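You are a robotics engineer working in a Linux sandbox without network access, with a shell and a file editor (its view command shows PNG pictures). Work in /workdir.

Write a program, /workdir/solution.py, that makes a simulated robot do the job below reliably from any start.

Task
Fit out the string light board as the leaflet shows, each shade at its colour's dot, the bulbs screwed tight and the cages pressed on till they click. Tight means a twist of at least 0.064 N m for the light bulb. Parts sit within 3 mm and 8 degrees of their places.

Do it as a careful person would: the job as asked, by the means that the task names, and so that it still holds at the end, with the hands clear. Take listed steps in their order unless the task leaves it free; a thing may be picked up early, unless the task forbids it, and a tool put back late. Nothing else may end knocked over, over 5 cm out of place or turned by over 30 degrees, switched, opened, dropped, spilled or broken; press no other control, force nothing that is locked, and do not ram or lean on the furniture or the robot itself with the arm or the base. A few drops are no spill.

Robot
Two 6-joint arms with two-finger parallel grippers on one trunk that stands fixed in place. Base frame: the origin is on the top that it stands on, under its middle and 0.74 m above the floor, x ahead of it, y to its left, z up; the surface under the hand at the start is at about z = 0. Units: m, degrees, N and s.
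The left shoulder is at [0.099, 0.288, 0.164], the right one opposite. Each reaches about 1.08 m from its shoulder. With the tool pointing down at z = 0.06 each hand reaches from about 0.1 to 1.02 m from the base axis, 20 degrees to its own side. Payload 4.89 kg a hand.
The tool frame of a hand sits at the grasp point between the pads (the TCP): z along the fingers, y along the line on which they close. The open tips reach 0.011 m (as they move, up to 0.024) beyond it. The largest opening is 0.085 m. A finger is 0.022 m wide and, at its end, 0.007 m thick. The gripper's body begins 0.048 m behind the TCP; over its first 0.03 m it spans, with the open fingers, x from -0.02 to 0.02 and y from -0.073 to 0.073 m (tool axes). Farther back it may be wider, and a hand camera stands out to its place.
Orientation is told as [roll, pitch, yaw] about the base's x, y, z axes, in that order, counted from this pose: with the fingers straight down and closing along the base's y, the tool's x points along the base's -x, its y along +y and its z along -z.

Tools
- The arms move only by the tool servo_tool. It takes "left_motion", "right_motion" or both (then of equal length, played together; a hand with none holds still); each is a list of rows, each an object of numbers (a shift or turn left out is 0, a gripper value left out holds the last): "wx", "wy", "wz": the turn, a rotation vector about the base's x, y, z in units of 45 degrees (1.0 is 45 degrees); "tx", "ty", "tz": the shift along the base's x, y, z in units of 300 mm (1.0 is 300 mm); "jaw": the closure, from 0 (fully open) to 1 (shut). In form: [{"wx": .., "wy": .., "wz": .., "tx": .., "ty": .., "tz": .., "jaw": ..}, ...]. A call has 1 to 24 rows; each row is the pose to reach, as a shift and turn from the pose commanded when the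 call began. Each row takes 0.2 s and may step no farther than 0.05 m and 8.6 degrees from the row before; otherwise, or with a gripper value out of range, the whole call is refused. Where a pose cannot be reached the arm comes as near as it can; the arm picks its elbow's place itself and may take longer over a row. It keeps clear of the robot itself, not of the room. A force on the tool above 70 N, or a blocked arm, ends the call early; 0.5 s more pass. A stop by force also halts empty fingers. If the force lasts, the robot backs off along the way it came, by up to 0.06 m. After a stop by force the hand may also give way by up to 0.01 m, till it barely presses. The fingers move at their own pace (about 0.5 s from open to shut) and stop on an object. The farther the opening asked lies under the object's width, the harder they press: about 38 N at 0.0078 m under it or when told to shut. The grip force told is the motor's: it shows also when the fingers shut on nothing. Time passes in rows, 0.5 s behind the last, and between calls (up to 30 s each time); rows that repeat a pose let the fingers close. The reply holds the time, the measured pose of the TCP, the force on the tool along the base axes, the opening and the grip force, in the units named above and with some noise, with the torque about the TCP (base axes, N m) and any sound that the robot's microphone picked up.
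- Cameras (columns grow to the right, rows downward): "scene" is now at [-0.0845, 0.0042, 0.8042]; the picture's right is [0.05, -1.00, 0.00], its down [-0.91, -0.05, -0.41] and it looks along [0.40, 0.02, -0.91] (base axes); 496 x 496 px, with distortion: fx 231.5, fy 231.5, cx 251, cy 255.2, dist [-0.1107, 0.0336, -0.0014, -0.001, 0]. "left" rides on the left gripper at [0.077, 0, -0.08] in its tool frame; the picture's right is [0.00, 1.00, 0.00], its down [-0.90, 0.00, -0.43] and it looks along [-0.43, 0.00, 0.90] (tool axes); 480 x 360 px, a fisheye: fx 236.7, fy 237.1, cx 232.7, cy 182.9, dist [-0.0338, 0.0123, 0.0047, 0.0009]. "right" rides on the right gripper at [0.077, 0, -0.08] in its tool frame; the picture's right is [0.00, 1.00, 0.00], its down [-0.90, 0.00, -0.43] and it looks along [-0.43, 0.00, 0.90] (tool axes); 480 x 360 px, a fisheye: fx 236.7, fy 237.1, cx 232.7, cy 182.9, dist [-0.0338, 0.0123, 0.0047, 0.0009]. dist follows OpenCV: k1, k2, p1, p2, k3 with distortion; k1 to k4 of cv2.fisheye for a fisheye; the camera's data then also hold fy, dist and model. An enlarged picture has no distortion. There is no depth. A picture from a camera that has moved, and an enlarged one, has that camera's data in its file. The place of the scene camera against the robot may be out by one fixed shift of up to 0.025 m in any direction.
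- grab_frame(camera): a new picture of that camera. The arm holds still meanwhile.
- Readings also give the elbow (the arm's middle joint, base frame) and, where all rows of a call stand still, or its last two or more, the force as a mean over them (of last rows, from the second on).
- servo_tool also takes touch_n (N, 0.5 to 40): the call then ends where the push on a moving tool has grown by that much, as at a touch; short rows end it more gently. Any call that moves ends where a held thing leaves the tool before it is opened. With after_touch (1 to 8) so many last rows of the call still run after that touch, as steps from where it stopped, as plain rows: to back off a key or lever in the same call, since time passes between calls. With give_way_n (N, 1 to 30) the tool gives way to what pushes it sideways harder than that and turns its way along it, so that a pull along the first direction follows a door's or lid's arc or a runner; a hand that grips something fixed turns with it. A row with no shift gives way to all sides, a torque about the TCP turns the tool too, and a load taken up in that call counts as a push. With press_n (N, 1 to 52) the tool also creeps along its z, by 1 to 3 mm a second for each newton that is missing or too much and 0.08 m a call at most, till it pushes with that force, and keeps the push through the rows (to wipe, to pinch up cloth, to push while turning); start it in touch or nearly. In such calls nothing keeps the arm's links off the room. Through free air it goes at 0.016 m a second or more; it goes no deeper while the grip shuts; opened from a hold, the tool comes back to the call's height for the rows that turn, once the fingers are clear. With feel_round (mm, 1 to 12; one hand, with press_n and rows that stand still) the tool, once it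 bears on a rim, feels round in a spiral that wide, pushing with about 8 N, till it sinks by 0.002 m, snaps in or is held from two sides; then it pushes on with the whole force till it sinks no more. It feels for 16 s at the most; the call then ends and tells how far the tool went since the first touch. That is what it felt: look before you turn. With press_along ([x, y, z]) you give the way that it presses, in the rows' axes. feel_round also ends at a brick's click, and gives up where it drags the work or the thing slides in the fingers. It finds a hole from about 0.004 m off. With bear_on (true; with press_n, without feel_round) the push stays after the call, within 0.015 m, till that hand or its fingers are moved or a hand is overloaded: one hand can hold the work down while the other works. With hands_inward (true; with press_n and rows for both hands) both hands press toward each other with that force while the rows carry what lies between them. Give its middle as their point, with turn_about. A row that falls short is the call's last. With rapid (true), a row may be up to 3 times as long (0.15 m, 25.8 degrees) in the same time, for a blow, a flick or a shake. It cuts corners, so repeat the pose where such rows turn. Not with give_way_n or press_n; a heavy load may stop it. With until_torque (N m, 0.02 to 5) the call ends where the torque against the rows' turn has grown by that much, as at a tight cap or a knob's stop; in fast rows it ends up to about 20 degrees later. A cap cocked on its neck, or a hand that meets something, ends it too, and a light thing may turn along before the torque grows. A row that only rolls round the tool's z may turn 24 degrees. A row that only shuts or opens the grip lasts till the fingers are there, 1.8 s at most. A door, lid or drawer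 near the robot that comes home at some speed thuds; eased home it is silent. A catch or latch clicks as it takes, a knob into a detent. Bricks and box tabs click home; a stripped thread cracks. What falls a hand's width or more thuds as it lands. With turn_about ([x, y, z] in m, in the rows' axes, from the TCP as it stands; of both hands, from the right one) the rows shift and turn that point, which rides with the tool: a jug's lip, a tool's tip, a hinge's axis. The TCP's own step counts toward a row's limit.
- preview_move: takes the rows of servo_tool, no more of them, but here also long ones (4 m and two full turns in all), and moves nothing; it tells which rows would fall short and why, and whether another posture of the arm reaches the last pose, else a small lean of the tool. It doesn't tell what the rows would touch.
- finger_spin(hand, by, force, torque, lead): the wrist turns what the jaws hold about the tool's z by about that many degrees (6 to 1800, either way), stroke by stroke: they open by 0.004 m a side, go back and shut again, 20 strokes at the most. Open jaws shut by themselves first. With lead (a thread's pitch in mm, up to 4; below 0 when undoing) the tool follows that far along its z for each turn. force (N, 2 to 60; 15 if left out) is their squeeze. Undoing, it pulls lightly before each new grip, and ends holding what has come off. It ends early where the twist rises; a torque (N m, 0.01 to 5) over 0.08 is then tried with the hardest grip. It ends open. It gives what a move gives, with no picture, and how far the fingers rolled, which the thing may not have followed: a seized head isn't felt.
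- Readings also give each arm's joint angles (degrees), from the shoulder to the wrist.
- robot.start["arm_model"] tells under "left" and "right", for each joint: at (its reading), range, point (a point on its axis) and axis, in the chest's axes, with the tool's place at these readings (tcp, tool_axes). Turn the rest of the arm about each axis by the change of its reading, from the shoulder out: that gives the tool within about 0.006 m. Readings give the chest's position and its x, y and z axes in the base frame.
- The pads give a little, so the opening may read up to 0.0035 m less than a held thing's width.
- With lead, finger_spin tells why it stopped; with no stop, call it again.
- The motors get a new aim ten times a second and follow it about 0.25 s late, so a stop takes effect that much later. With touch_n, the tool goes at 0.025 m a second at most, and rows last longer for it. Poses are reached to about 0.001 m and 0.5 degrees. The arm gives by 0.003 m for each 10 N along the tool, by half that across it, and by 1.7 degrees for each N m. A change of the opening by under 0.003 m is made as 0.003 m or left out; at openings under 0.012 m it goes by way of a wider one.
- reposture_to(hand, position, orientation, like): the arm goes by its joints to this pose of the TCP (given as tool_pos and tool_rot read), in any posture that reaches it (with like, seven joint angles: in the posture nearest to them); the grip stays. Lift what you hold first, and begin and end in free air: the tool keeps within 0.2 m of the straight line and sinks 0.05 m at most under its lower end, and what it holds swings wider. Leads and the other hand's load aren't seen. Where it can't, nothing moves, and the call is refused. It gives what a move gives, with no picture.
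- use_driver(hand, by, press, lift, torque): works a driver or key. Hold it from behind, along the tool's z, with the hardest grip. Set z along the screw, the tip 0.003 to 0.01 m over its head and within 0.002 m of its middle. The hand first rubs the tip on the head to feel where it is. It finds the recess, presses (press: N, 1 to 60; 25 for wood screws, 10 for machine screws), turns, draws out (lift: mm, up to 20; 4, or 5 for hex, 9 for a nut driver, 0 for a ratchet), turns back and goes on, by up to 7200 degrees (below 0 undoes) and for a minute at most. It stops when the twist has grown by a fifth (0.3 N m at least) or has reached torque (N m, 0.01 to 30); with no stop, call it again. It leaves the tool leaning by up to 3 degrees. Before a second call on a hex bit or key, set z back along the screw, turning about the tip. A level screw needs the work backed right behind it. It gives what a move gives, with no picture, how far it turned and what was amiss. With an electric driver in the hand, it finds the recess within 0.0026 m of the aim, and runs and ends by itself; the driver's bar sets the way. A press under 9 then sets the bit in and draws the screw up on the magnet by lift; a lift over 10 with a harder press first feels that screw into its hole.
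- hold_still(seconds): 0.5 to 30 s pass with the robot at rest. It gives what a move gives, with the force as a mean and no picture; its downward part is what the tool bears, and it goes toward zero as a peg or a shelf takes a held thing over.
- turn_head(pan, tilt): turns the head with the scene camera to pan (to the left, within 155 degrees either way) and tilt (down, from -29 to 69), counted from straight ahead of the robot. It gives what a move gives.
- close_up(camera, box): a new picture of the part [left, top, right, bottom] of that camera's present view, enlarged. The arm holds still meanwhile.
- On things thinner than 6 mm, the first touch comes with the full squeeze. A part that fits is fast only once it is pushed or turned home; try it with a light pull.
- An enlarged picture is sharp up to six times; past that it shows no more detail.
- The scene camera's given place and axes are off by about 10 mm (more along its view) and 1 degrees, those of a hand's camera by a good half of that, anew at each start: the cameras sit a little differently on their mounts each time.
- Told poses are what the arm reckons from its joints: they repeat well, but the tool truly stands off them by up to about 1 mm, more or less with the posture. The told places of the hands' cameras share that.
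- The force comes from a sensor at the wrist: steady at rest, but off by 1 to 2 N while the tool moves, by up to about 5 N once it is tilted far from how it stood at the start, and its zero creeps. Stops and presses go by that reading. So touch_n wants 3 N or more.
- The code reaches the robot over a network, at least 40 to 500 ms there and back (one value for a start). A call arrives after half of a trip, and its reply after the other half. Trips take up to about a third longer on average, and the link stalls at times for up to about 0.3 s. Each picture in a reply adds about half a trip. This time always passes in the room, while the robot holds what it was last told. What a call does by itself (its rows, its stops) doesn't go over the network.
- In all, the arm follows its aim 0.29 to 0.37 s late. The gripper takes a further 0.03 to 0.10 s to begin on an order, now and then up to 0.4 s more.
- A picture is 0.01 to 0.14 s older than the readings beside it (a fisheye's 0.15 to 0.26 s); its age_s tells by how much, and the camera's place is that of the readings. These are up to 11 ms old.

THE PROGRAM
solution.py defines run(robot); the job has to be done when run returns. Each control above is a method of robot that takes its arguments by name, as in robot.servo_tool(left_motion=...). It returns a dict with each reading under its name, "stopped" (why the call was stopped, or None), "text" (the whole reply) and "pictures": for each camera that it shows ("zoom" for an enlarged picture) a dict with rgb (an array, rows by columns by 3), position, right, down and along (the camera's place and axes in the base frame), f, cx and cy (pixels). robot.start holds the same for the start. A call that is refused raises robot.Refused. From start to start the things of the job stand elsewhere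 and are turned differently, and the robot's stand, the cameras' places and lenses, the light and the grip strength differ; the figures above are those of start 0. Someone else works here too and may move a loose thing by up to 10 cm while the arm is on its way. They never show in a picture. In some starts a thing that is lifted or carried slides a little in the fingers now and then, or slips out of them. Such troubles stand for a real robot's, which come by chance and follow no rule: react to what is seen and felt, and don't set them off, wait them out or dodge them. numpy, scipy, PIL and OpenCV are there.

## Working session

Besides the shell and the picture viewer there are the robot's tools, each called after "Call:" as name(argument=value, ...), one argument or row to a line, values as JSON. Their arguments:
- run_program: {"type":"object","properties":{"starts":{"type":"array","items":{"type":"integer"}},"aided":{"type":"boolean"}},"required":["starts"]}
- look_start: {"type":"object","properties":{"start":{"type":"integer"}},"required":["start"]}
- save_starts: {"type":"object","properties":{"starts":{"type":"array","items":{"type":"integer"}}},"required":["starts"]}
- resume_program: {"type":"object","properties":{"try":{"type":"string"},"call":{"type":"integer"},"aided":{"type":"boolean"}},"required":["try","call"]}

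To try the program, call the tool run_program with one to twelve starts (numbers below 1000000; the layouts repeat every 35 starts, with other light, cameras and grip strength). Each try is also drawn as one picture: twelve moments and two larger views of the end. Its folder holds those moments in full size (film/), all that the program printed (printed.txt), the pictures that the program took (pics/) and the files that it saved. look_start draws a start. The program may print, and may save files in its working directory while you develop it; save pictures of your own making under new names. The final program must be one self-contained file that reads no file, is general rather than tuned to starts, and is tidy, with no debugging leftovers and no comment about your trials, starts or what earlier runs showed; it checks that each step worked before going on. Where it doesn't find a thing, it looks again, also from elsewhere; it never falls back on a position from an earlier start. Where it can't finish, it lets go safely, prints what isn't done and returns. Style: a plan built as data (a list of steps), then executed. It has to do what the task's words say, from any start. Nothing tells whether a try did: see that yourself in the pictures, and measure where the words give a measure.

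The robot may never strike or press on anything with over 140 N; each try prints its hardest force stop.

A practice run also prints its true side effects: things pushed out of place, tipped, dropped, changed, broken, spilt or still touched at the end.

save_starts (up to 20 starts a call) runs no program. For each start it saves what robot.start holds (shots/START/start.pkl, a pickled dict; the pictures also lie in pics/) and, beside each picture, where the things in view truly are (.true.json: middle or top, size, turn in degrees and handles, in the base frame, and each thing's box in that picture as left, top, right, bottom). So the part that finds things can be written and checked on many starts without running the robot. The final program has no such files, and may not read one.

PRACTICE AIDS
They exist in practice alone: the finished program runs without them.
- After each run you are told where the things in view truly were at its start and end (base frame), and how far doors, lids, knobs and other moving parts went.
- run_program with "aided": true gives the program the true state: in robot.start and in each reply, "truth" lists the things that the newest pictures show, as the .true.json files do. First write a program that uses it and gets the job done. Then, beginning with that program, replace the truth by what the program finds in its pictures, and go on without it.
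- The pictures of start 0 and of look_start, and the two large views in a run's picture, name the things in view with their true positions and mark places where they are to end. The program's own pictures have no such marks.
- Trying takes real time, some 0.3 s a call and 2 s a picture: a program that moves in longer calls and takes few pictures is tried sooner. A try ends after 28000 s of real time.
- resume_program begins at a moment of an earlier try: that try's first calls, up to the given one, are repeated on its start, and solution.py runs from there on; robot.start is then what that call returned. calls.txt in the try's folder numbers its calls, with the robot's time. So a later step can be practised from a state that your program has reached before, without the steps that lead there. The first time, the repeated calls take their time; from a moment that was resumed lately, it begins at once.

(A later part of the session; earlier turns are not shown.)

```bash
cd /workdir && wc -l src/*.py && cat src/d_find.py
```

```text
  104 src/a_base.py
  149 src/b_arm.py
  263 src/c_view.py
  315 src/d_find.py
  229 src/e_rig.py
  280 src/f_bench.py
  497 src/g_job.py
 1837 total
# ---------------------------------------------------------------- finding things

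TABLE_CENTRE, TABLE_HALF = (0.33, 0.0), (0.34, 0.72)
COLOURLESS = ("metal", "white")    # any edge passes for theirs, so they count less in telling a part


def shadow(points, eye, height):
    """Where the rays from the eye through the points meet a level plane."""
    drop = np.maximum(eye[2] - points[:, 2:], 0.02)
    return eye[:2] + (points[:, :2] - eye[:2]) * (eye[2] - height) / drop


def stencil(blot, pose, eye, height, half, pixel):
    """A blot's silhouette on the plane around the pose: positive inside, negative on a band around it."""
    steps = np.round(np.asarray(half) / pixel).astype(int)

    def fill(points):
        corners = (shadow(carry(pose, points), eye, height) - pose[:2, 3]) / pixel + steps
        mask = np.zeros(2 * steps[::-1] + 1, np.uint8)
        return cv2.fillConvexPoly(mask, cv2.convexHull(np.round(16 * corners).astype(np.int32)), 1, shift=4)

    inside = fill(blot.points)
    around = cv2.dilate(inside, cv2.getStructuringElement(cv2.MORPH_ELLIPSE, (7, 7)))
    if blot.holes:
        inside -= np.minimum.reduce([inside] + [fill(hole) for hole in blot.holes])
    around -= inside
    return (blot.weight * (inside / max(inside.sum(), 1) - around / max(around.sum(), 1))).astype(np.float32)


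def match(views, blots, poses, reach, half, pixel):
    """Shifts each pose over the table by up to the reach; gives the best shift of each as (score, pose), best first."""
    centre, height = poses[0][:2, 3], np.mean(carry(poses[0], blots[0].points)[:, 2].clip(0, 0.04))
    half = np.round(np.broadcast_to(half, 2) / pixel) * pixel
    reach = np.round(np.broadcast_to(reach, 2) / pixel) * pixel
    points = grid(centre, half + reach, pixel, height)
    scores, weights = [0.0] * len(poses), [0.0] * len(poses)
    for view in views:
        seen, rgb = view.sees(points).astype(np.float32), view.colours(points)
        for blot in blots:
            like = likeness(blot.colour, rgb).astype(np.float32)
            if blot.colour == "black":    # a cage's windows count as part of it
                like = (like + cv2.morphologyEx(like, cv2.MORPH_CLOSE, np.ones((7, 7)))) / 2
            evidence = (like - 0.5) * seen
            for k, pose in enumerate(poses):
                mask = stencil(blot, pose, view.origin, height, half, pixel)
                scores[k] = scores[k] + cv2.matchTemplate(evidence, mask, cv2.TM_CCORR)
                weights[k] = weights[k] + (cv2.matchTemplate(seen, np.abs(mask), cv2.TM_CCORR) / 2
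                                           if seen.min() == 0 else blot.weight)
    found = []
    for pose, score, weight in zip(poses, scores, weights):
        _, best, _, at = cv2.minMaxLoc((score / np.maximum(weight, 0.8 + 0.3 * (len(views) - 1))).astype(np.float32))
        found.append((best, shift(*(np.array(at) * pixel - reach)) @ pose))
    return sorted(found, key=lambda item: -item[0])


def find_flat(views, blots, half, centre=TABLE_CENTRE, reach=(0.3, 0.45), pixel=0.004):
    """The best place of the board, the tray or the leaflet, which all stand across the table."""
    poses = [shift(*centre) @ turn(z=yaw) for yaw in range(-24, 25, 4)]
    pose = match(views, blots, poses, reach, half, pixel)[0][1]
    return match(views, blots, [pose @ turn(z=yaw) for yaw in np.arange(-3, 3.1)], 0.012, half, pixel * 0.6)[0]


def edge_offsets(view, points, normals, colours, reach):
    """How far outside each point, along its normal, a patch of its colour ends; and how plain that edge is."""
    pixel = view.pixel_size(points)[:, None]
    count = int(2 * max(reach / np.median(pixel), 2)) + 6
    offsets = np.arange(-count, count + 1) * pixel / 2
    rgb = view.colours(points[:, None] + offsets[..., None] * normals[:, None])
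    like = np.zeros(offsets.shape)
    for colour in set(colours):
        like[colours == colour] = likeness(colour, rgb[colours == colour])
    change = np.linalg.norm(rgb[:, 8:-4] - rgb[:, 4:-8], axis=-1)
    inside, outside = np.maximum(like[:, :-12], like[:, 2:-10]), np.minimum(like[:, 12:], like[:, 10:-2])
    plain = np.where(np.isin(colours, COLOURLESS)[:, None], 0.3, np.clip(inside - outside, 0, 1) + 0.1 * inside)
    offsets = offsets[:, 6:-6]
    strength = change * plain * np.exp(-0.5 * (offsets / np.maximum(reach, 2 * pixel)) ** 2)
    rows, peak = np.arange(len(points)), strength.argmax(axis=1)
    near = np.abs(np.arange(offsets.shape[1]) - peak[:, None]) <= 3
    top = np.maximum(change - 0.75 * change[rows, peak][:, None], 0) * near + 1e-9 * near
    return dot(top, offsets) / top.sum(axis=1), np.minimum(change[rows, peak] * plain[rows, peak] / 0.06, 1)


def robust_step(jacobian, offsets, weights, scale, prior_rows, prior_offsets):
    """The least-squares step that heeds the prior and gives little weight to offsets far beyond the scale."""
    step = np.zeros(jacobian.shape[1])
    for _ in range(6):
        trust = weights / (1 + ((offsets - jacobian @ step) / scale) ** 2) ** 2 / (3 * scale) ** 2
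        step = np.linalg.solve((jacobian.T * trust) @ jacobian + prior_rows.T @ prior_rows,
                               (jacobian.T * trust) @ offsets + prior_rows.T @ prior_offsets)
    return step


def nudged(pose, step):
    """The pose shifted, and turned about its own origin, by a step in base axes."""
    moved = turn(*np.degrees(step[3:6])) @ pose
    moved[:3, 3] = pose[:3, 3] + step[:3]
    return moved


def fit(views, outline, pose, spread, axes=np.eye(3), reach=0.005):
    """Moves a pose till its outline lies on the edges in the views; gives it with the share of edges found.

    spread: how far it may shift along (m) and turn about (degrees) each of the axes.
    """
    first, support = pose, 0.0
    prior = np.kron(np.eye(2), axes.T) / np.r_[spread[:3], np.radians(spread[3:])][:, None]
    for share in (1, 0.7, 0.45, 0.3, 0.2, 0.2):
        rows = []
        for view in views:
            points, normals, colours = outline(carry(inverse(pose), view.origin))
            points, normals = carry(pose, points), normals @ pose[:3, :3].T
            seen = view.sees(points)
            if seen.sum() > 5:
                points, normals = points[seen], normals[seen]
                rows.append(np.column_stack([
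                    normals, np.cross(points - pose[:3, 3], normals),
                    *edge_offsets(view, points, normals, colours[seen], share * reach),
                    view.pixel_size(points), np.where(np.isin(colours[seen], COLOURLESS), 0.3, 1)]))
        if not rows:
            return first, 0.0
        rows = np.concatenate(rows)
        scale = np.maximum(0.5 * share * reach, 0.6 * rows[:, 8])
        so_far = np.r_[pose[:3, 3] - first[:3, 3], np.radians(turn_between(first, pose))]
        step = robust_step(rows[:, :6], rows[:, 6], rows[:, 7], scale, prior, -prior @ so_far)
        close = np.abs(rows[:, 6] - rows[:, :6] @ step) < np.maximum(0.0007, rows[:, 8])
        pose, support = nudged(pose, step), np.sum(rows[:, 7] * rows[:, 9] * close) / max(rows[:, 9].sum(), 30)
    return pose, support


def by_support(fitted):
    return fitted[1]


def best_fit(views, shape, guesses, spread, axes=np.eye(3)):
    """The fit of a part that finds the most edges, from the guesses tried in turn till one is beyond doubt."""
    best = guesses[0], 0.0
    for guess in guesses:
        best = max(best, fit(views, shape.outline, guess, spread, axes), key=by_support)
        if best[1] > min(1.7 * shape.plain, 0.85):
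            break
    return best


def dot_outline(eye):
    """The rims of the board's five dots."""
    spokes = np.tile(circle(1, 0, 28), (5, 1))
    points = np.repeat([(DOT_X, y, DOT_Z) for y in SOCKET_Y], 28, axis=0) + DOT_RADIUS * spokes
    normals = unit(np.cross(np.cross(UP, spokes), points - eye))
    return points, normals * np.sign(dot(normals, spokes))[:, None], np.repeat(COLOURS, 28)


def tray_outline(eye):
    """The edges of the tray between a face that looks to the eye and one that doesn't."""
    half, middle, edges = np.array(TRAY.half), TRAY.pose[:3, 3], []
    for along, a, b in (np.roll(np.eye(3), k, axis=0) for k in range(3)):
        for one, two in ((a, b), (a, -b), (-a, b), (-a, -b)):
            centre = middle + half * (one + two)
            if dot(eye - centre, one) * dot(eye - centre, two) < 0:
                edges += [(centre + k * along, along, one + two) for k in np.arange(-half @ along, half @ along, 0.002)]
    points, tangents, outward = np.swapaxes(edges, 0, 1)
    normals = unit(np.cross(tangents, points - eye))
    return points, normals * np.sign(dot(normals, outward))[:, None], np.full(len(points), "wood")


def fit_board(views, pose, reach=0.005):
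    level = frame((*pose[:2, 3], 0), UP, pose[:3, 0])
    return fit(views, dot_outline, level, (0.02, 0.02, 0.0003, 0.01, 0.01, 5), reach=reach)


def fit_tray(views, pose, reach):
    """The tray's pose as the views show it, if they show enough of it."""
    seen, support = fit(views, tray_outline, pose, (reach, reach, 0.0001, 0.01, 0.01, 2), reach=reach)
    return seen if support > 0.4 else pose


def calibrate(views, boards):
    """Corrects a camera's place on its hand from views of the board, each with a rough pose of the board in it.

    Gives the board's pose and the share of the dots' edges that agree with it.
    """
    camera, board = views[0].camera, boards[0]
    sightings = [dot_sightings(view, fit_board([view], rough)[0]) for view, rough in zip(views, boards)]

    def errors(step):
        camera.correction = nudged(np.eye(4), step[:6])
        pose = nudged(board, np.r_[step[6:8], 0, 0, 0, step[8]])
        off = [dot(carry(inverse(view.pose) @ pose, rims), planes) for view, (rims, planes) in zip(views, sightings)]
        return np.concatenate(off + [step[:6] * (0.02, 0.02, 0.02, 0.01, 0.01, 0.01)])

    step = least_squares(errors, np.zeros(9), x_scale=0.01, loss="soft_l1", f_scale=0.001).x
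    step = least_squares(errors, step, x_scale=0.01, loss="cauchy", f_scale=0.0003).x
    agreed = np.sum(np.abs(errors(step)) < 0.0007) / max(len(errors(step)), 200)
    return nudged(board, np.r_[step[6:8], 0, 0, 0, step[8]]), agreed


def dot_sightings(view, board):
    """The rim points of the dots that the view shows plainly, each with the camera-frame plane it was seen in."""
    back = inverse(view.pose)
    rims, normals, colours = dot_outline(carry(inverse(board), view.origin))
    points, normals = carry(board, rims), normals @ board[:3, :3].T
    offsets, weights = edge_offsets(view, points, normals, colours, 0.002)
    good = view.sees(points) & (weights > 0.5)
    good &= np.repeat(good.reshape(5, -1).mean(axis=1) > 0.6, len(good) // 5)
    rays = unit(carry(back, points + offsets[:, None] * normals))
    normals = normals @ back[:3, :3].T
    return rims[good], unit(normals - dot(normals, rays)[:, None] * rays)[good]


def resting_poses(shape, centre, anyhow=False):
    """The ways a part usually rests at a place on the table; with anyhow, also on top of things and leaning."""
    def lying(tilt, height, step=15):
        return [frame((*centre[:2], height), (turn(z=yaw) @ turn(y=tilt))[:3, 2]) for yaw in range(0, 360, step)]

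    upright = shape.half_length + (0.007 if shape is BULB else 0)
    poses = [shift(*centre[:2], upright)] + ([] if shape.flat else lying(90, shape.radius))
    if shape is BULB or anyhow:
        foot = shape.half_length, shape.radius * (0.3 if shape is BULB else 1), 0
        for tilt in (25, 45, 68, 90) if shape.flat else (45,):
            poses += lying(tilt, dot(heading(tilt), foot), 30)
    if anyhow:
        poses += [shift(*centre[:2], shape.half_length + 0.02)] + lying(90, shape.radius + 0.015, 30)
        poses += [frame((*centre[:2], shape.half_length), -UP)]
    return poses


def match_resting(views, shape, centre, anyhow, reach):
    return match(views, shape.blots, resting_poses(shape, centre, anyhow), reach, 1.6 * shape.size + 0.012, 0.002)


def locate(view, shape, pose):
    """The exact pose of a part that is about at this pose, or None if the view doesn't show it there."""
    spread = (0.008, 0.008, 0.004, 12, 12, 12)
    for anyhow in (False, True):
        likely = [guess for _, guess in match_resting([view], shape, pose[:3, 3], anyhow, 0.032)]
        found, support = best_fit([view], shape, [pose] + likely[:4 if anyhow else 2], spread)
        end_for_end = [guess for guess in likely if dot(guess[:3, 2], found[:3, 2]) < -0.9][:2]
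        if shape is not RING:
            other = best_fit([view], shape, end_for_end + [found @ turn(x=180)], spread)
            found, support = max((found, support), other, key=by_support)
        if support > shape.plain:
            return settled(view, shape, found)
    return None


def settled(view, shape, pose):
    """A pose that is nearly one of rest on the table is fitted again as just that."""
    if shape is RING and pose[2, 2] < 0:
        pose = pose @ turn(x=180)
    standing = resting_poses(shape, pose[:3, 3])[0]
    for rest in (standing, frame((*pose[:2, 3], shape.radius), pose[:3, 2] * (1, 1, 0))):
        if abs(rest[2, 3] - pose[2, 3]) < 0.0035 and angle_between(rest[:3, 2], pose[:3, 2]) < 7:
            return fit([view], shape.outline, rest, (0.005, 0.005, 0.0001, 0.1, 0.1, 8), reach=0.003)[0]
    return pose


def high_side(view, middle):
    """The heading of the high side of a ring that hangs cocked about this pose."""
    guesses = [middle @ turn(z=high) @ shift(-0.0035) @ turn(y=-31) for high in range(0, 360, 30)]
    pose, _ = max((fit([view], RING.outline, guess, (0.001, 0.001, 0.001, 4, 4, 4)) for guess in guesses),
                  key=by_support)
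    return np.degrees(np.arctan2(-pose[1, 2], -pose[0, 2]))


def best_views(views, point, count=3):
    """The views that look most steeply at the point and see all round it."""
    around = point + circle(0.025, 0, 8)
    useful = [view for view in views if view.sees(around).sum() >= 6]
    return sorted(useful, key=lambda view: angle_between(view.origin - point, UP))[:count]


def plan_map(views, colour, points, steepness=6):
    """The likeness to a colour on a grid, as a mean over the views that see each point, the steep ones foremost."""
    total, weight = 0.0, 1e-6
    for view in views:
        steep = unit(view.origin - points)[..., 2] ** steepness * view.sees(points)
        total, weight = total + steep * likeness(colour, view.colours(points)), weight + steep
    return (total / weight).astype(np.float32)


def find_parts(views, shape, ignore, anyhow):
    """The poses that parts of a shape may have as (score, pose); none inside the solids to be ignored."""
    pixel = 0.003
    points = grid(TABLE_CENTRE, TABLE_HALF, pixel, 0.8 * shape.half_length)
    width = int(1.7 * shape.radius / pixel) | 1
    blobs = cv2.blur(plan_map(views, shape.colour, points), (width, width))
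    blobs[distances(points, ignore) < 0] = 0
    found = []
    for _ in range(30):
        _, best, _, (column, row) = cv2.minMaxLoc(blobs)
        if best < (0.12 if shape is RING else 0.25):
            break
        seed = points[row, column]
        cv2.circle(blobs, (column, row), int((shape.radius + 0.008) / pixel), 0, -1)
        steep = best_views(views, seed)
        if steep:
            found += match_resting(steep, shape, seed, anyhow, 0.024)
    return [(score, pose) for score, pose in found if score > 0.15 and distances(pose[:3, 3], ignore) > 0]


def find_clutter(views, known):
    """Boxes round whatever else stands on the table."""
    pixel, height = 0.004, 0.07
    points = grid(TABLE_CENTRE, TABLE_HALF, pixel, 0.008)
    like = plan_map(views, "anything", points, 2)
    glare = np.minimum(cv2.morphologyEx(like, cv2.MORPH_OPEN, np.ones((13, 13))), 0.5)
    taken = (like > 0.5 + 0.7 * glare) & (distances(points, known) > 0.02)
    taken = cv2.morphologyEx(taken.astype(np.uint8), cv2.MORPH_OPEN, np.ones((3, 3)))
    boxes = []
    for contour in cv2.findContours(taken, cv2.RETR_EXTERNAL, cv2.CHAIN_APPROX_SIMPLE)[0]:
        middle, size, yaw = cv2.minAreaRect(contour)
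        pose = shift(*(points[0, 0, :2] + pixel * np.array(middle)), height / 2) @ turn(z=yaw)
        boxes.append(Solid(pose, (*(pixel * np.array(size) / 2), height / 2), pixel))
    return boxes
```

```bash
cd /workdir && cat src/a_base.py src/c_view.py
```

```text
"""Fits out the string light board: rings, shades, bulbs and cages, in the leaflet's order.

Everything is found with the two hand cameras, which are first calibrated on the board's dots.
Each part is looked at before it is taken, once more in the fingers over its socket, and again
when it has been let go. A part that lies on its side is passed to the other hand, which takes it
from its top. Poses are 4 x 4 matrices in the base frame; lengths are in metres.
"""
import re
from collections import namedtuple
from contextlib import suppress
from dataclasses import dataclass

import cv2
import numpy as np
from scipy.optimize import least_squares
from scipy.spatial.transform import Rotation

COLOURS = ("red", "yellow", "green", "blue", "pink")
UP = np.array([0.0, 0.0, 1.0])


class Setback(Exception):
    """A move or a step did not work out; the step may be tried again."""


# ---------------------------------------------------------------- poses

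def unit(v):
    v = np.asarray(v, float)
    return v / np.maximum(np.linalg.norm(v, axis=-1, keepdims=True), 1e-12)


def dot(a, b):
    return np.sum(a * b, axis=-1)


def heading(degrees):
    return np.array([np.cos(np.radians(degrees)), np.sin(np.radians(degrees)), 0.0])


def angle_between(a, b):
    return np.degrees(np.arccos(np.clip(dot(unit(a), unit(b)), -1, 1)))


def shift(x=0.0, y=0.0, z=0.0):
    pose = np.eye(4)
    pose[:3, 3] = x, y, z
    return pose


def turn(x=0.0, y=0.0, z=0.0):
    """The rotation whose rotation vector is given in degrees."""
    pose = np.eye(4)
    pose[:3, :3] = cv2.Rodrigues(np.radians([x, y, z]))[0]
    return pose


def frame(origin, z, x=None):
    """The pose with this origin and z axis whose x axis is nearest to x."""
    z = unit(z)
    if x is None:
        x = np.eye(3)[0 if abs(z[0]) < 0.9 else 1]
    x = unit(x - dot(x, z) * z)
    pose = np.eye(4)
    pose[:3] = np.column_stack([x, np.cross(z, x), z, origin])
    return pose


def inverse(pose):
    back = np.eye(4)
    back[:3, :3] = pose[:3, :3].T
    back[:3, 3] = -pose[:3, 3] @ pose[:3, :3]
    return back


def carry(pose, points):
    """Points of a pose's own frame in the frame around it; pose may be a stack of poses."""
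    return points @ np.swapaxes(pose[..., :3, :3], -1, -2) + (pose[:3, 3] if pose.ndim == 2 else pose[:, None, :3, 3])


def turn_between(a, b):
    """The rotation vector, in degrees and base axes, that leads from pose a to pose b."""
    return np.degrees(Rotation.from_matrix(b[..., :3, :3] @ np.swapaxes(a[..., :3, :3], -1, -2)).as_rotvec())


def blend(a, b, share):
    pose = turn(*turn_between(a, b) * share) @ a
    pose[:3, 3] = a[:3, 3] + share * (b[:3, 3] - a[:3, 3])
    return pose


def near(a, b, metres, degrees):
    return np.linalg.norm(a[:3, 3] - b[:3, 3]) < metres and np.linalg.norm(turn_between(a, b)) < degrees


def raised(pose, height):
    return shift(z=max(0.0, height - pose[2, 3])) @ pose


def hand_pose(position, yaw=0.0, tilt=0.0):
    """Fingers down; at yaw 0 the camera is on the robot's side, and a tilt lifts it over the fingers."""
    return shift(*position) @ turn(z=yaw) @ turn(y=180 + tilt)


# ---------------------------------------------------------------- cameras and colours

HUES = {"orange": (17, 7, 0.22), "red": (1, 8, 0.22), "yellow": (47, 7, 0.25), "green": (130, 40, 0.13),
        "blue": (219, 20, 0.2), "pink": (334, 16, 0.12), "wood": (33, 8, 0.22)}    # hue, spread, least saturation


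def ramp(value, low, high):
    return np.clip((value - low) / (high - low), 0, 1)


def likeness(colour, rgb):
    """How much each pixel, given as a multiple of the table's grey, looks like the colour: 0 to 1."""
    hsv = cv2.cvtColor(rgb.reshape(-1, 1, 3).astype(np.float32), cv2.COLOR_RGB2HSV).reshape(rgb.shape)
    hue, saturation, value = hsv[..., 0], hsv[..., 1], hsv[..., 2]
    if colour in HUES:
        middle, spread, least = HUES[colour]
        off = (hue - middle + 180) % 360 - 180
        return np.exp(-(off / spread) ** 4 / 2) * ramp(saturation, 0.6 * least, 1.4 * least) * ramp(value, 0.12, 0.22)
    warmth = (np.minimum(rgb[..., 0], rgb[..., 1]) - rgb[..., 2]) / np.maximum(value, 0.05)
    if colour == "black":
        return ramp(value, 0.62, 0.36) * ramp(saturation * value, 0.16, 0.08)
    if colour in ("cream", "shaded cream"):
        bright = ramp(value + 3 * warmth, 0.85, 1.2) if colour == "cream" else ramp(value, 0.25, 0.4)
        return ramp(warmth, 0.025, 0.06) * ramp(saturation, 0.36, 0.26) * bright
    if colour == "white":
        return ramp(warmth, 0.06, 0.03) * ramp(saturation, 0.2, 0.1) * ramp(value, 1.05, 1.3)
    if colour == "metal":
        return ramp(saturation, 0.3, 0.2)
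    return np.maximum.reduce([ramp(saturation, 0.12, 0.24), ramp(value, 0.58, 0.42), ramp(value, 1.1, 1.26)])


def told_pose(picture):
    return frame(picture["position"], picture["along"], np.asarray(picture["right"], float))


def project(picture, local):
    """Pixel positions of points given in the camera's frame."""
    radius = np.maximum(np.hypot(local[..., 0], local[..., 1]), 1e-9)
    if picture.get("model") == "fisheye":
        angle = np.arctan2(radius, local[..., 2])
        scale = angle * np.polyval([*picture["dist"][::-1], 1], angle ** 2) / radius
    else:
        scale = 1 / np.maximum(local[..., 2], 1e-4)
    return (picture["cx"] + picture["f"] * scale * local[..., 0],
            picture["cy"] + picture.get("fy", picture["f"]) * scale * local[..., 1])


class Camera:
    """A hand camera: its lens, its told place on the hand and the correction found for that place."""

    def __init__(self, picture, tool):
        self.lens = picture
        self.mount = inverse(tool) @ told_pose(picture)
        self.correction = np.eye(4)
        self.greys = []    # the table's colour in each whole view so far

    def box_around(self, tool, points):
        """The square part of the picture that shows the points."""
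        pixels = np.array(project(self.lens, carry(inverse(tool @ self.mount @ self.correction), points)))
        rows, columns = self.lens["rgb"].shape[:2]
        half = min(np.ptp(pixels, axis=1).max() + 16, rows) / 2
        u, v = np.clip((pixels.min(axis=1) + pixels.max(axis=1)) / 2, half, (columns - half, rows - half))
        return [int(u - half), int(v - half), int(u + half), int(v + half)]


class View:
    """One picture, with its colours scaled by the table's grey and with the robot's body (balls) as a mask."""

    def __init__(self, picture, camera, tool, blockers):
        self.picture, self.camera, self.tool, self.blockers = picture, camera, tool, blockers
        self.told = told_pose(picture)
        self.rgb = cv2.GaussianBlur(picture["rgb"].astype(np.float32), (0, 0), 0.7)
        table = grid((0.26, 0), (0.28, 0.8), 0.012, 0)
        grey = self.colours(table)[self.sees(table)]
        grey = grey[(grey.min(axis=1) > 0.78 * grey.max(axis=1)) & (grey.min(axis=1) > 60)]
        grey = np.median(grey, axis=0) if len(grey) > 10 else np.median(camera.greys or [(150, 150, 150)], axis=0)
        if picture.get("model") == "fisheye":
            camera.greys.append(grey)
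        usual = np.median(camera.greys, axis=0)
        self.rgb /= usual * np.clip(grey.mean() / usual.mean(), 0.8, 1.2)

    @property
    def pose(self):
        return self.told @ self.camera.correction

    @property
    def origin(self):
        return self.pose[:3, 3]

    def pixel_size(self, points):
        return np.linalg.norm(points - self.origin, axis=-1) / self.picture["f"]

    def colours(self, points):
        """The picture's colours at a two-dimensional array of points."""
        u, v = project(self.picture, carry(inverse(self.pose), points))
        return cv2.remap(self.rgb, u.astype(np.float32), v.astype(np.float32), cv2.INTER_LINEAR)

    def sees(self, points):
        """Which points lie in the picture and aren't hidden by the robot."""
        local = carry(inverse(self.pose), points)
        u, v = project(self.picture, local)
        rows, columns = self.rgb.shape[:2]
        depth = np.linalg.norm(local, axis=-1)
        seen = (u > 3) & (u < columns - 4) & (v > 3) & (v < rows - 4) & (local[..., 2] > 0.56 * depth)
        rays = (local[seen] / depth[seen][:, None]).astype(np.float32)
        centres = carry(inverse(self.pose), self.blockers[:, :3])
        spans, radii = np.linalg.norm(centres, axis=1), self.blockers[:, 3] + 0.0012
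        ahead = (spans > radii + 0.012) & (centres[:, 2] > 0)
        along = rays @ centres[ahead].T.astype(np.float32)
        grazing = np.sqrt(spans[ahead] ** 2 - radii[ahead] ** 2)
        seen[seen] = ~((along > grazing) & (along < depth[seen][:, None] + 0.3 * radii[ahead])).any(axis=1)
        return seen


def grid(centre, half, pixel, height):
    """Points on a level plane; rows run along y and columns along x."""
    steps = np.round(np.broadcast_to(half, 2) / pixel).astype(int)
    x, y = np.meshgrid(*(centre[k] + pixel * np.arange(-steps[k], steps[k] + 1) for k in (0, 1)))
    return np.stack([x, y, np.full(x.shape, height)], axis=-1)


# ---------------------------------------------------------------- shapes

def circle(radius, z, count=24, centre=(0, 0)):
    angles = np.linspace(0, 2 * np.pi, count, endpoint=False)
    return np.column_stack([radius * np.cos(angles), radius * np.sin(angles), 0 * angles]) + (*centre, z)


def box_corners(x, y, z):
    return np.array([(a, b, c) for a in x for b in y for c in z], float)


# A patch of one colour in a thing's silhouette: the hull of some points, less what shows through all the holes.
Blot = namedtuple("Blot", "colour weight points holes", defaults=((),))


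class Shape:
    """A round part. Each of its pieces is a colour with rows of height, inner and outer radius in millimetres.

    plain: the share of its outline that must lie on edges of a close picture for it to count as seen.
    squash: the share of its width along y that the outline has.
    """

    def __init__(self, kind, pieces, plain=0.5, squash=1.0):
        self.kind, self.plain, self.scale = kind, plain, np.array([1, squash, 1])
        rows = np.concatenate([rows for _, rows in pieces])
        middle = (rows[:, 0].min() + rows[:, 0].max()) / 2
        self.pieces = [(colour, (np.array(rows, float) - (middle, 0, 0)) / 1000) for colour, rows in pieces]
        self.half_length = (rows[:, 0].max() - middle) / 1000
        self.radius = rows[:, 2].max() / 1000
        self.size = np.hypot(self.half_length, self.radius)
        self.flat = self.half_length < self.radius
        self.colour = pieces[-1][0]
        self.blots = self.make_blots()
        self.balls = self.make_balls()
        self.cover = np.array([(0, 0, k * max(self.half_length - 0.6 * self.radius, 0), 1.15 * self.radius)
                               for k in ((0,) if self.flat else (-1, 0, 1))])

    def make_blots(self):
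        def hull(colour):
            return np.concatenate([circle(r, z) for tint, rows in self.pieces if tint == colour for z, _, r in rows])
        if self.flat:
            return [Blot(self.colour, 1, hull(self.colour), [circle(r, z) for z, r, _ in self.pieces[0][1]])]
        if any(colour == "white" for colour, _ in self.pieces):
            return [Blot(self.colour, 0.75, hull(self.colour)), Blot("white", 0.25, hull("white"))]
        return [Blot(self.colour, 1, hull(self.colour))]

    def make_balls(self):
        radius = self.half_length if self.flat else 0.008
        heights = np.linspace(radius - self.half_length, self.half_length - radius, 1 if self.flat else 5)
        rows = np.concatenate([rows for _, rows in self.pieces])
        rings = [circle(max(np.interp(z, rows[:, 0], rows[:, 2]) - radius, 0), z, 10) for z in heights]
        return np.column_stack([np.concatenate(rings), np.full(10 * len(rings), radius)])

    def contains(self, points):
        radius, z = np.hypot(points[..., 0], points[..., 1]), points[..., 2]
        inside = np.zeros(z.shape, bool)
        for heights, inner, outer in (rows.T for _, rows in self.pieces):
            inside |= (radius >= np.interp(z, heights, inner)) & (radius < np.interp(z, heights, outer, 0, 0))
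        return inside

    def outline(self, eye):
        """Points of the silhouette seen from the eye, their outward normals and colours, in the part's frame."""
        points, tangents, outward, colours, eye = [], [], [], [], eye / self.scale
        bearing, distance = np.arctan2(eye[1], eye[0]), max(np.hypot(eye[0], eye[1]), 1e-6)
        for colour, rows in self.pieces:
            before = len(points)
            for column, sign in ((2, 1), (1, -1)):
                for k, (z, r) in enumerate(rows[:, [0, column]]):
                    if r == 0:
                        continue
                    spokes = circle(1, 0, 12 + int(r / 0.0006))
                    end = (k == len(rows) - 1) - (k == 0)
                    points += list(spokes * r + z * UP)
                    tangents += list(np.cross(UP, spokes))
                    outward += list(sign * spokes + end * UP)
                    if end > 0 or sign < 0 or rows[k + 1, 0] - z < 0.003:
                        continue
                    rise, flare = rows[k + 1, 0] - z, rows[k + 1, column] - r
                    cosine = (r + flare / rise * (eye[2] - z)) / distance
                    for side in (-1, 1) if abs(cosine) < 1 else ():
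                        spoke = heading(np.degrees(bearing + side * np.arccos(cosine)))
                        for share in np.arange(0.0012, rise, 0.0024) / rise:
                            points.append(spoke * (r + share * flare) + (z + share * rise) * UP)
                            tangents.append(spoke * flare + rise * UP)
                            outward.append(spoke)
            colours += [colour] * (len(points) - before)
        points = np.array(points)
        rays = unit(points - eye)
        normals = unit(np.cross(tangents, rays))
        normals *= np.sign(dot(normals, np.array(outward)))[:, None]
        depths = np.linspace(-self.size, self.size, 90) - dot(points, rays)[:, None]
        passing = (points + 0.00008 * normals)[:, None] + depths[..., None] * rays[:, None]
        free = ~self.contains(passing).any(axis=1)
        return points[free] * self.scale, unit(normals[free] / self.scale), np.array(colours)[free]

    def solid(self, pose):
        return Solid(pose, (0, 0, self.half_length), self.radius)


RING_PIECES = [("orange", [(0, 13.2, 18), (1.4, 11.8, 18), (6.6, 11.8, 18), (8, 13.2, 18)])]
SHADE_ROWS = [(0, 13, 29), (1.2, 11.8, 29), (3, 11.8, 29), (3.01, 26.5, 29), (17, 26.5, 29)]
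BULB_FOOT = [("metal", [(0, 0, 3.5), (4, 0, 6.5), (19, 0, 6.5)]), ("white", [(19, 0, 14.5), (29, 0, 14.5)])]
GLOBE_ROWS = [(29, 0, 14.5), (37, 0, 17.7), (43, 0, 18.55), (66.5, 0, 18.55), (71, 0, 16.9), (74, 0, 12)]
RING = Shape("ring", RING_PIECES)
SHADES = {colour: Shape("shade", [(colour, SHADE_ROWS)]) for colour in COLOURS}
BULB = Shape("bulb", BULB_FOOT + [("cream", GLOBE_ROWS)], plain=0.6)
CAGE = Shape("cage", [("black", [(0, 22.4, 25.4), (15.5, 22.4, 25.4)]),
                      ("black", [(39.5, 22.4, 25.4), (56, 22.4, 25.4)]),
                      ("black", [(73, 0, 12.6), (76, 0, 12.6)])], plain=0.3)
LOOK_IN_FINGERS = {RING: Shape("ring", RING_PIECES, squash=0.63),
                   BULB: Shape("bulb", BULB_FOOT + [("shaded cream", GLOBE_ROWS)], plain=0.35)}

# The board's frame lies on the table under its middle socket; x points away from the dots, y to the red one.
SOCKET_Y = 0.078 * np.arange(2, -3, -1)
DOT_X, DOT_Z, DOT_RADIUS = -0.0297, 0.0205, 0.0085
PLANK = Solid(shift(-0.001, -0.014, 0.010), (0.040, 0.230, 0.010), 0)
SWITCH_BOX = Solid(shift(0, -0.215, 0.030), (0.027, 0.017, 0.012), 0)
SOCKETS = [Solid(shift(0, y, 0.02), (0, 0, height), radius)
           for y in SOCKET_Y for height, radius in ((0.025, 0.016), (0.041, 0.0114))]
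SOCKET_COVER = np.array([(0, y, z, 0.02) for y in SOCKET_Y for z in (0.028, 0.048)])
BOARD_BLOTS = [Blot("wood", 0.4, box_corners((-0.041, 0.039), (-0.244, 0.216), (0.02,)))] + [
    Blot(colour, 0.12, circle(DOT_RADIUS, DOT_Z, 12, (DOT_X, y))) for colour, y in zip(COLOURS, SOCKET_Y)]

TABLE = Solid(shift(0.4, 0, -0.05), (0.6, 2, 0.05), 0)
TRAY = Solid(shift(z=0.013), (0.025, 0.145, 0.013), 0)
TRAY_BLOTS = [Blot("wood", 1, box_corners((-0.025, 0.025), (-0.145, 0.145), (0, 0.026)))]

# The leaflet's frame lies under the middle of its lower edge; the sheet leans back along x, before the wall.
LEAFLET_TO_WALL, NEAREST_WALL = 0.19, 0.66
LEAFLET = [Solid(turn(y=20) @ shift(0.01, 0, 0.15), (0.01, 0.212, 0.155), 0),
           Solid(shift(0.13, 0, 0.1), (0.07, 0.212, 0.1), 0)]
LEAFLET_BLOTS = [Blot("anything", 1, carry(turn(y=20), box_corners((0,), (-0.21, 0.21), (0.004, 0.14))))]


def wall_at(x):
    return Solid(shift(x + 0.5), (0.5, 2, 2), 0)


def placed(pose, solids):
    return [solid._replace(pose=pose @ solid.pose) for solid in solids]
```

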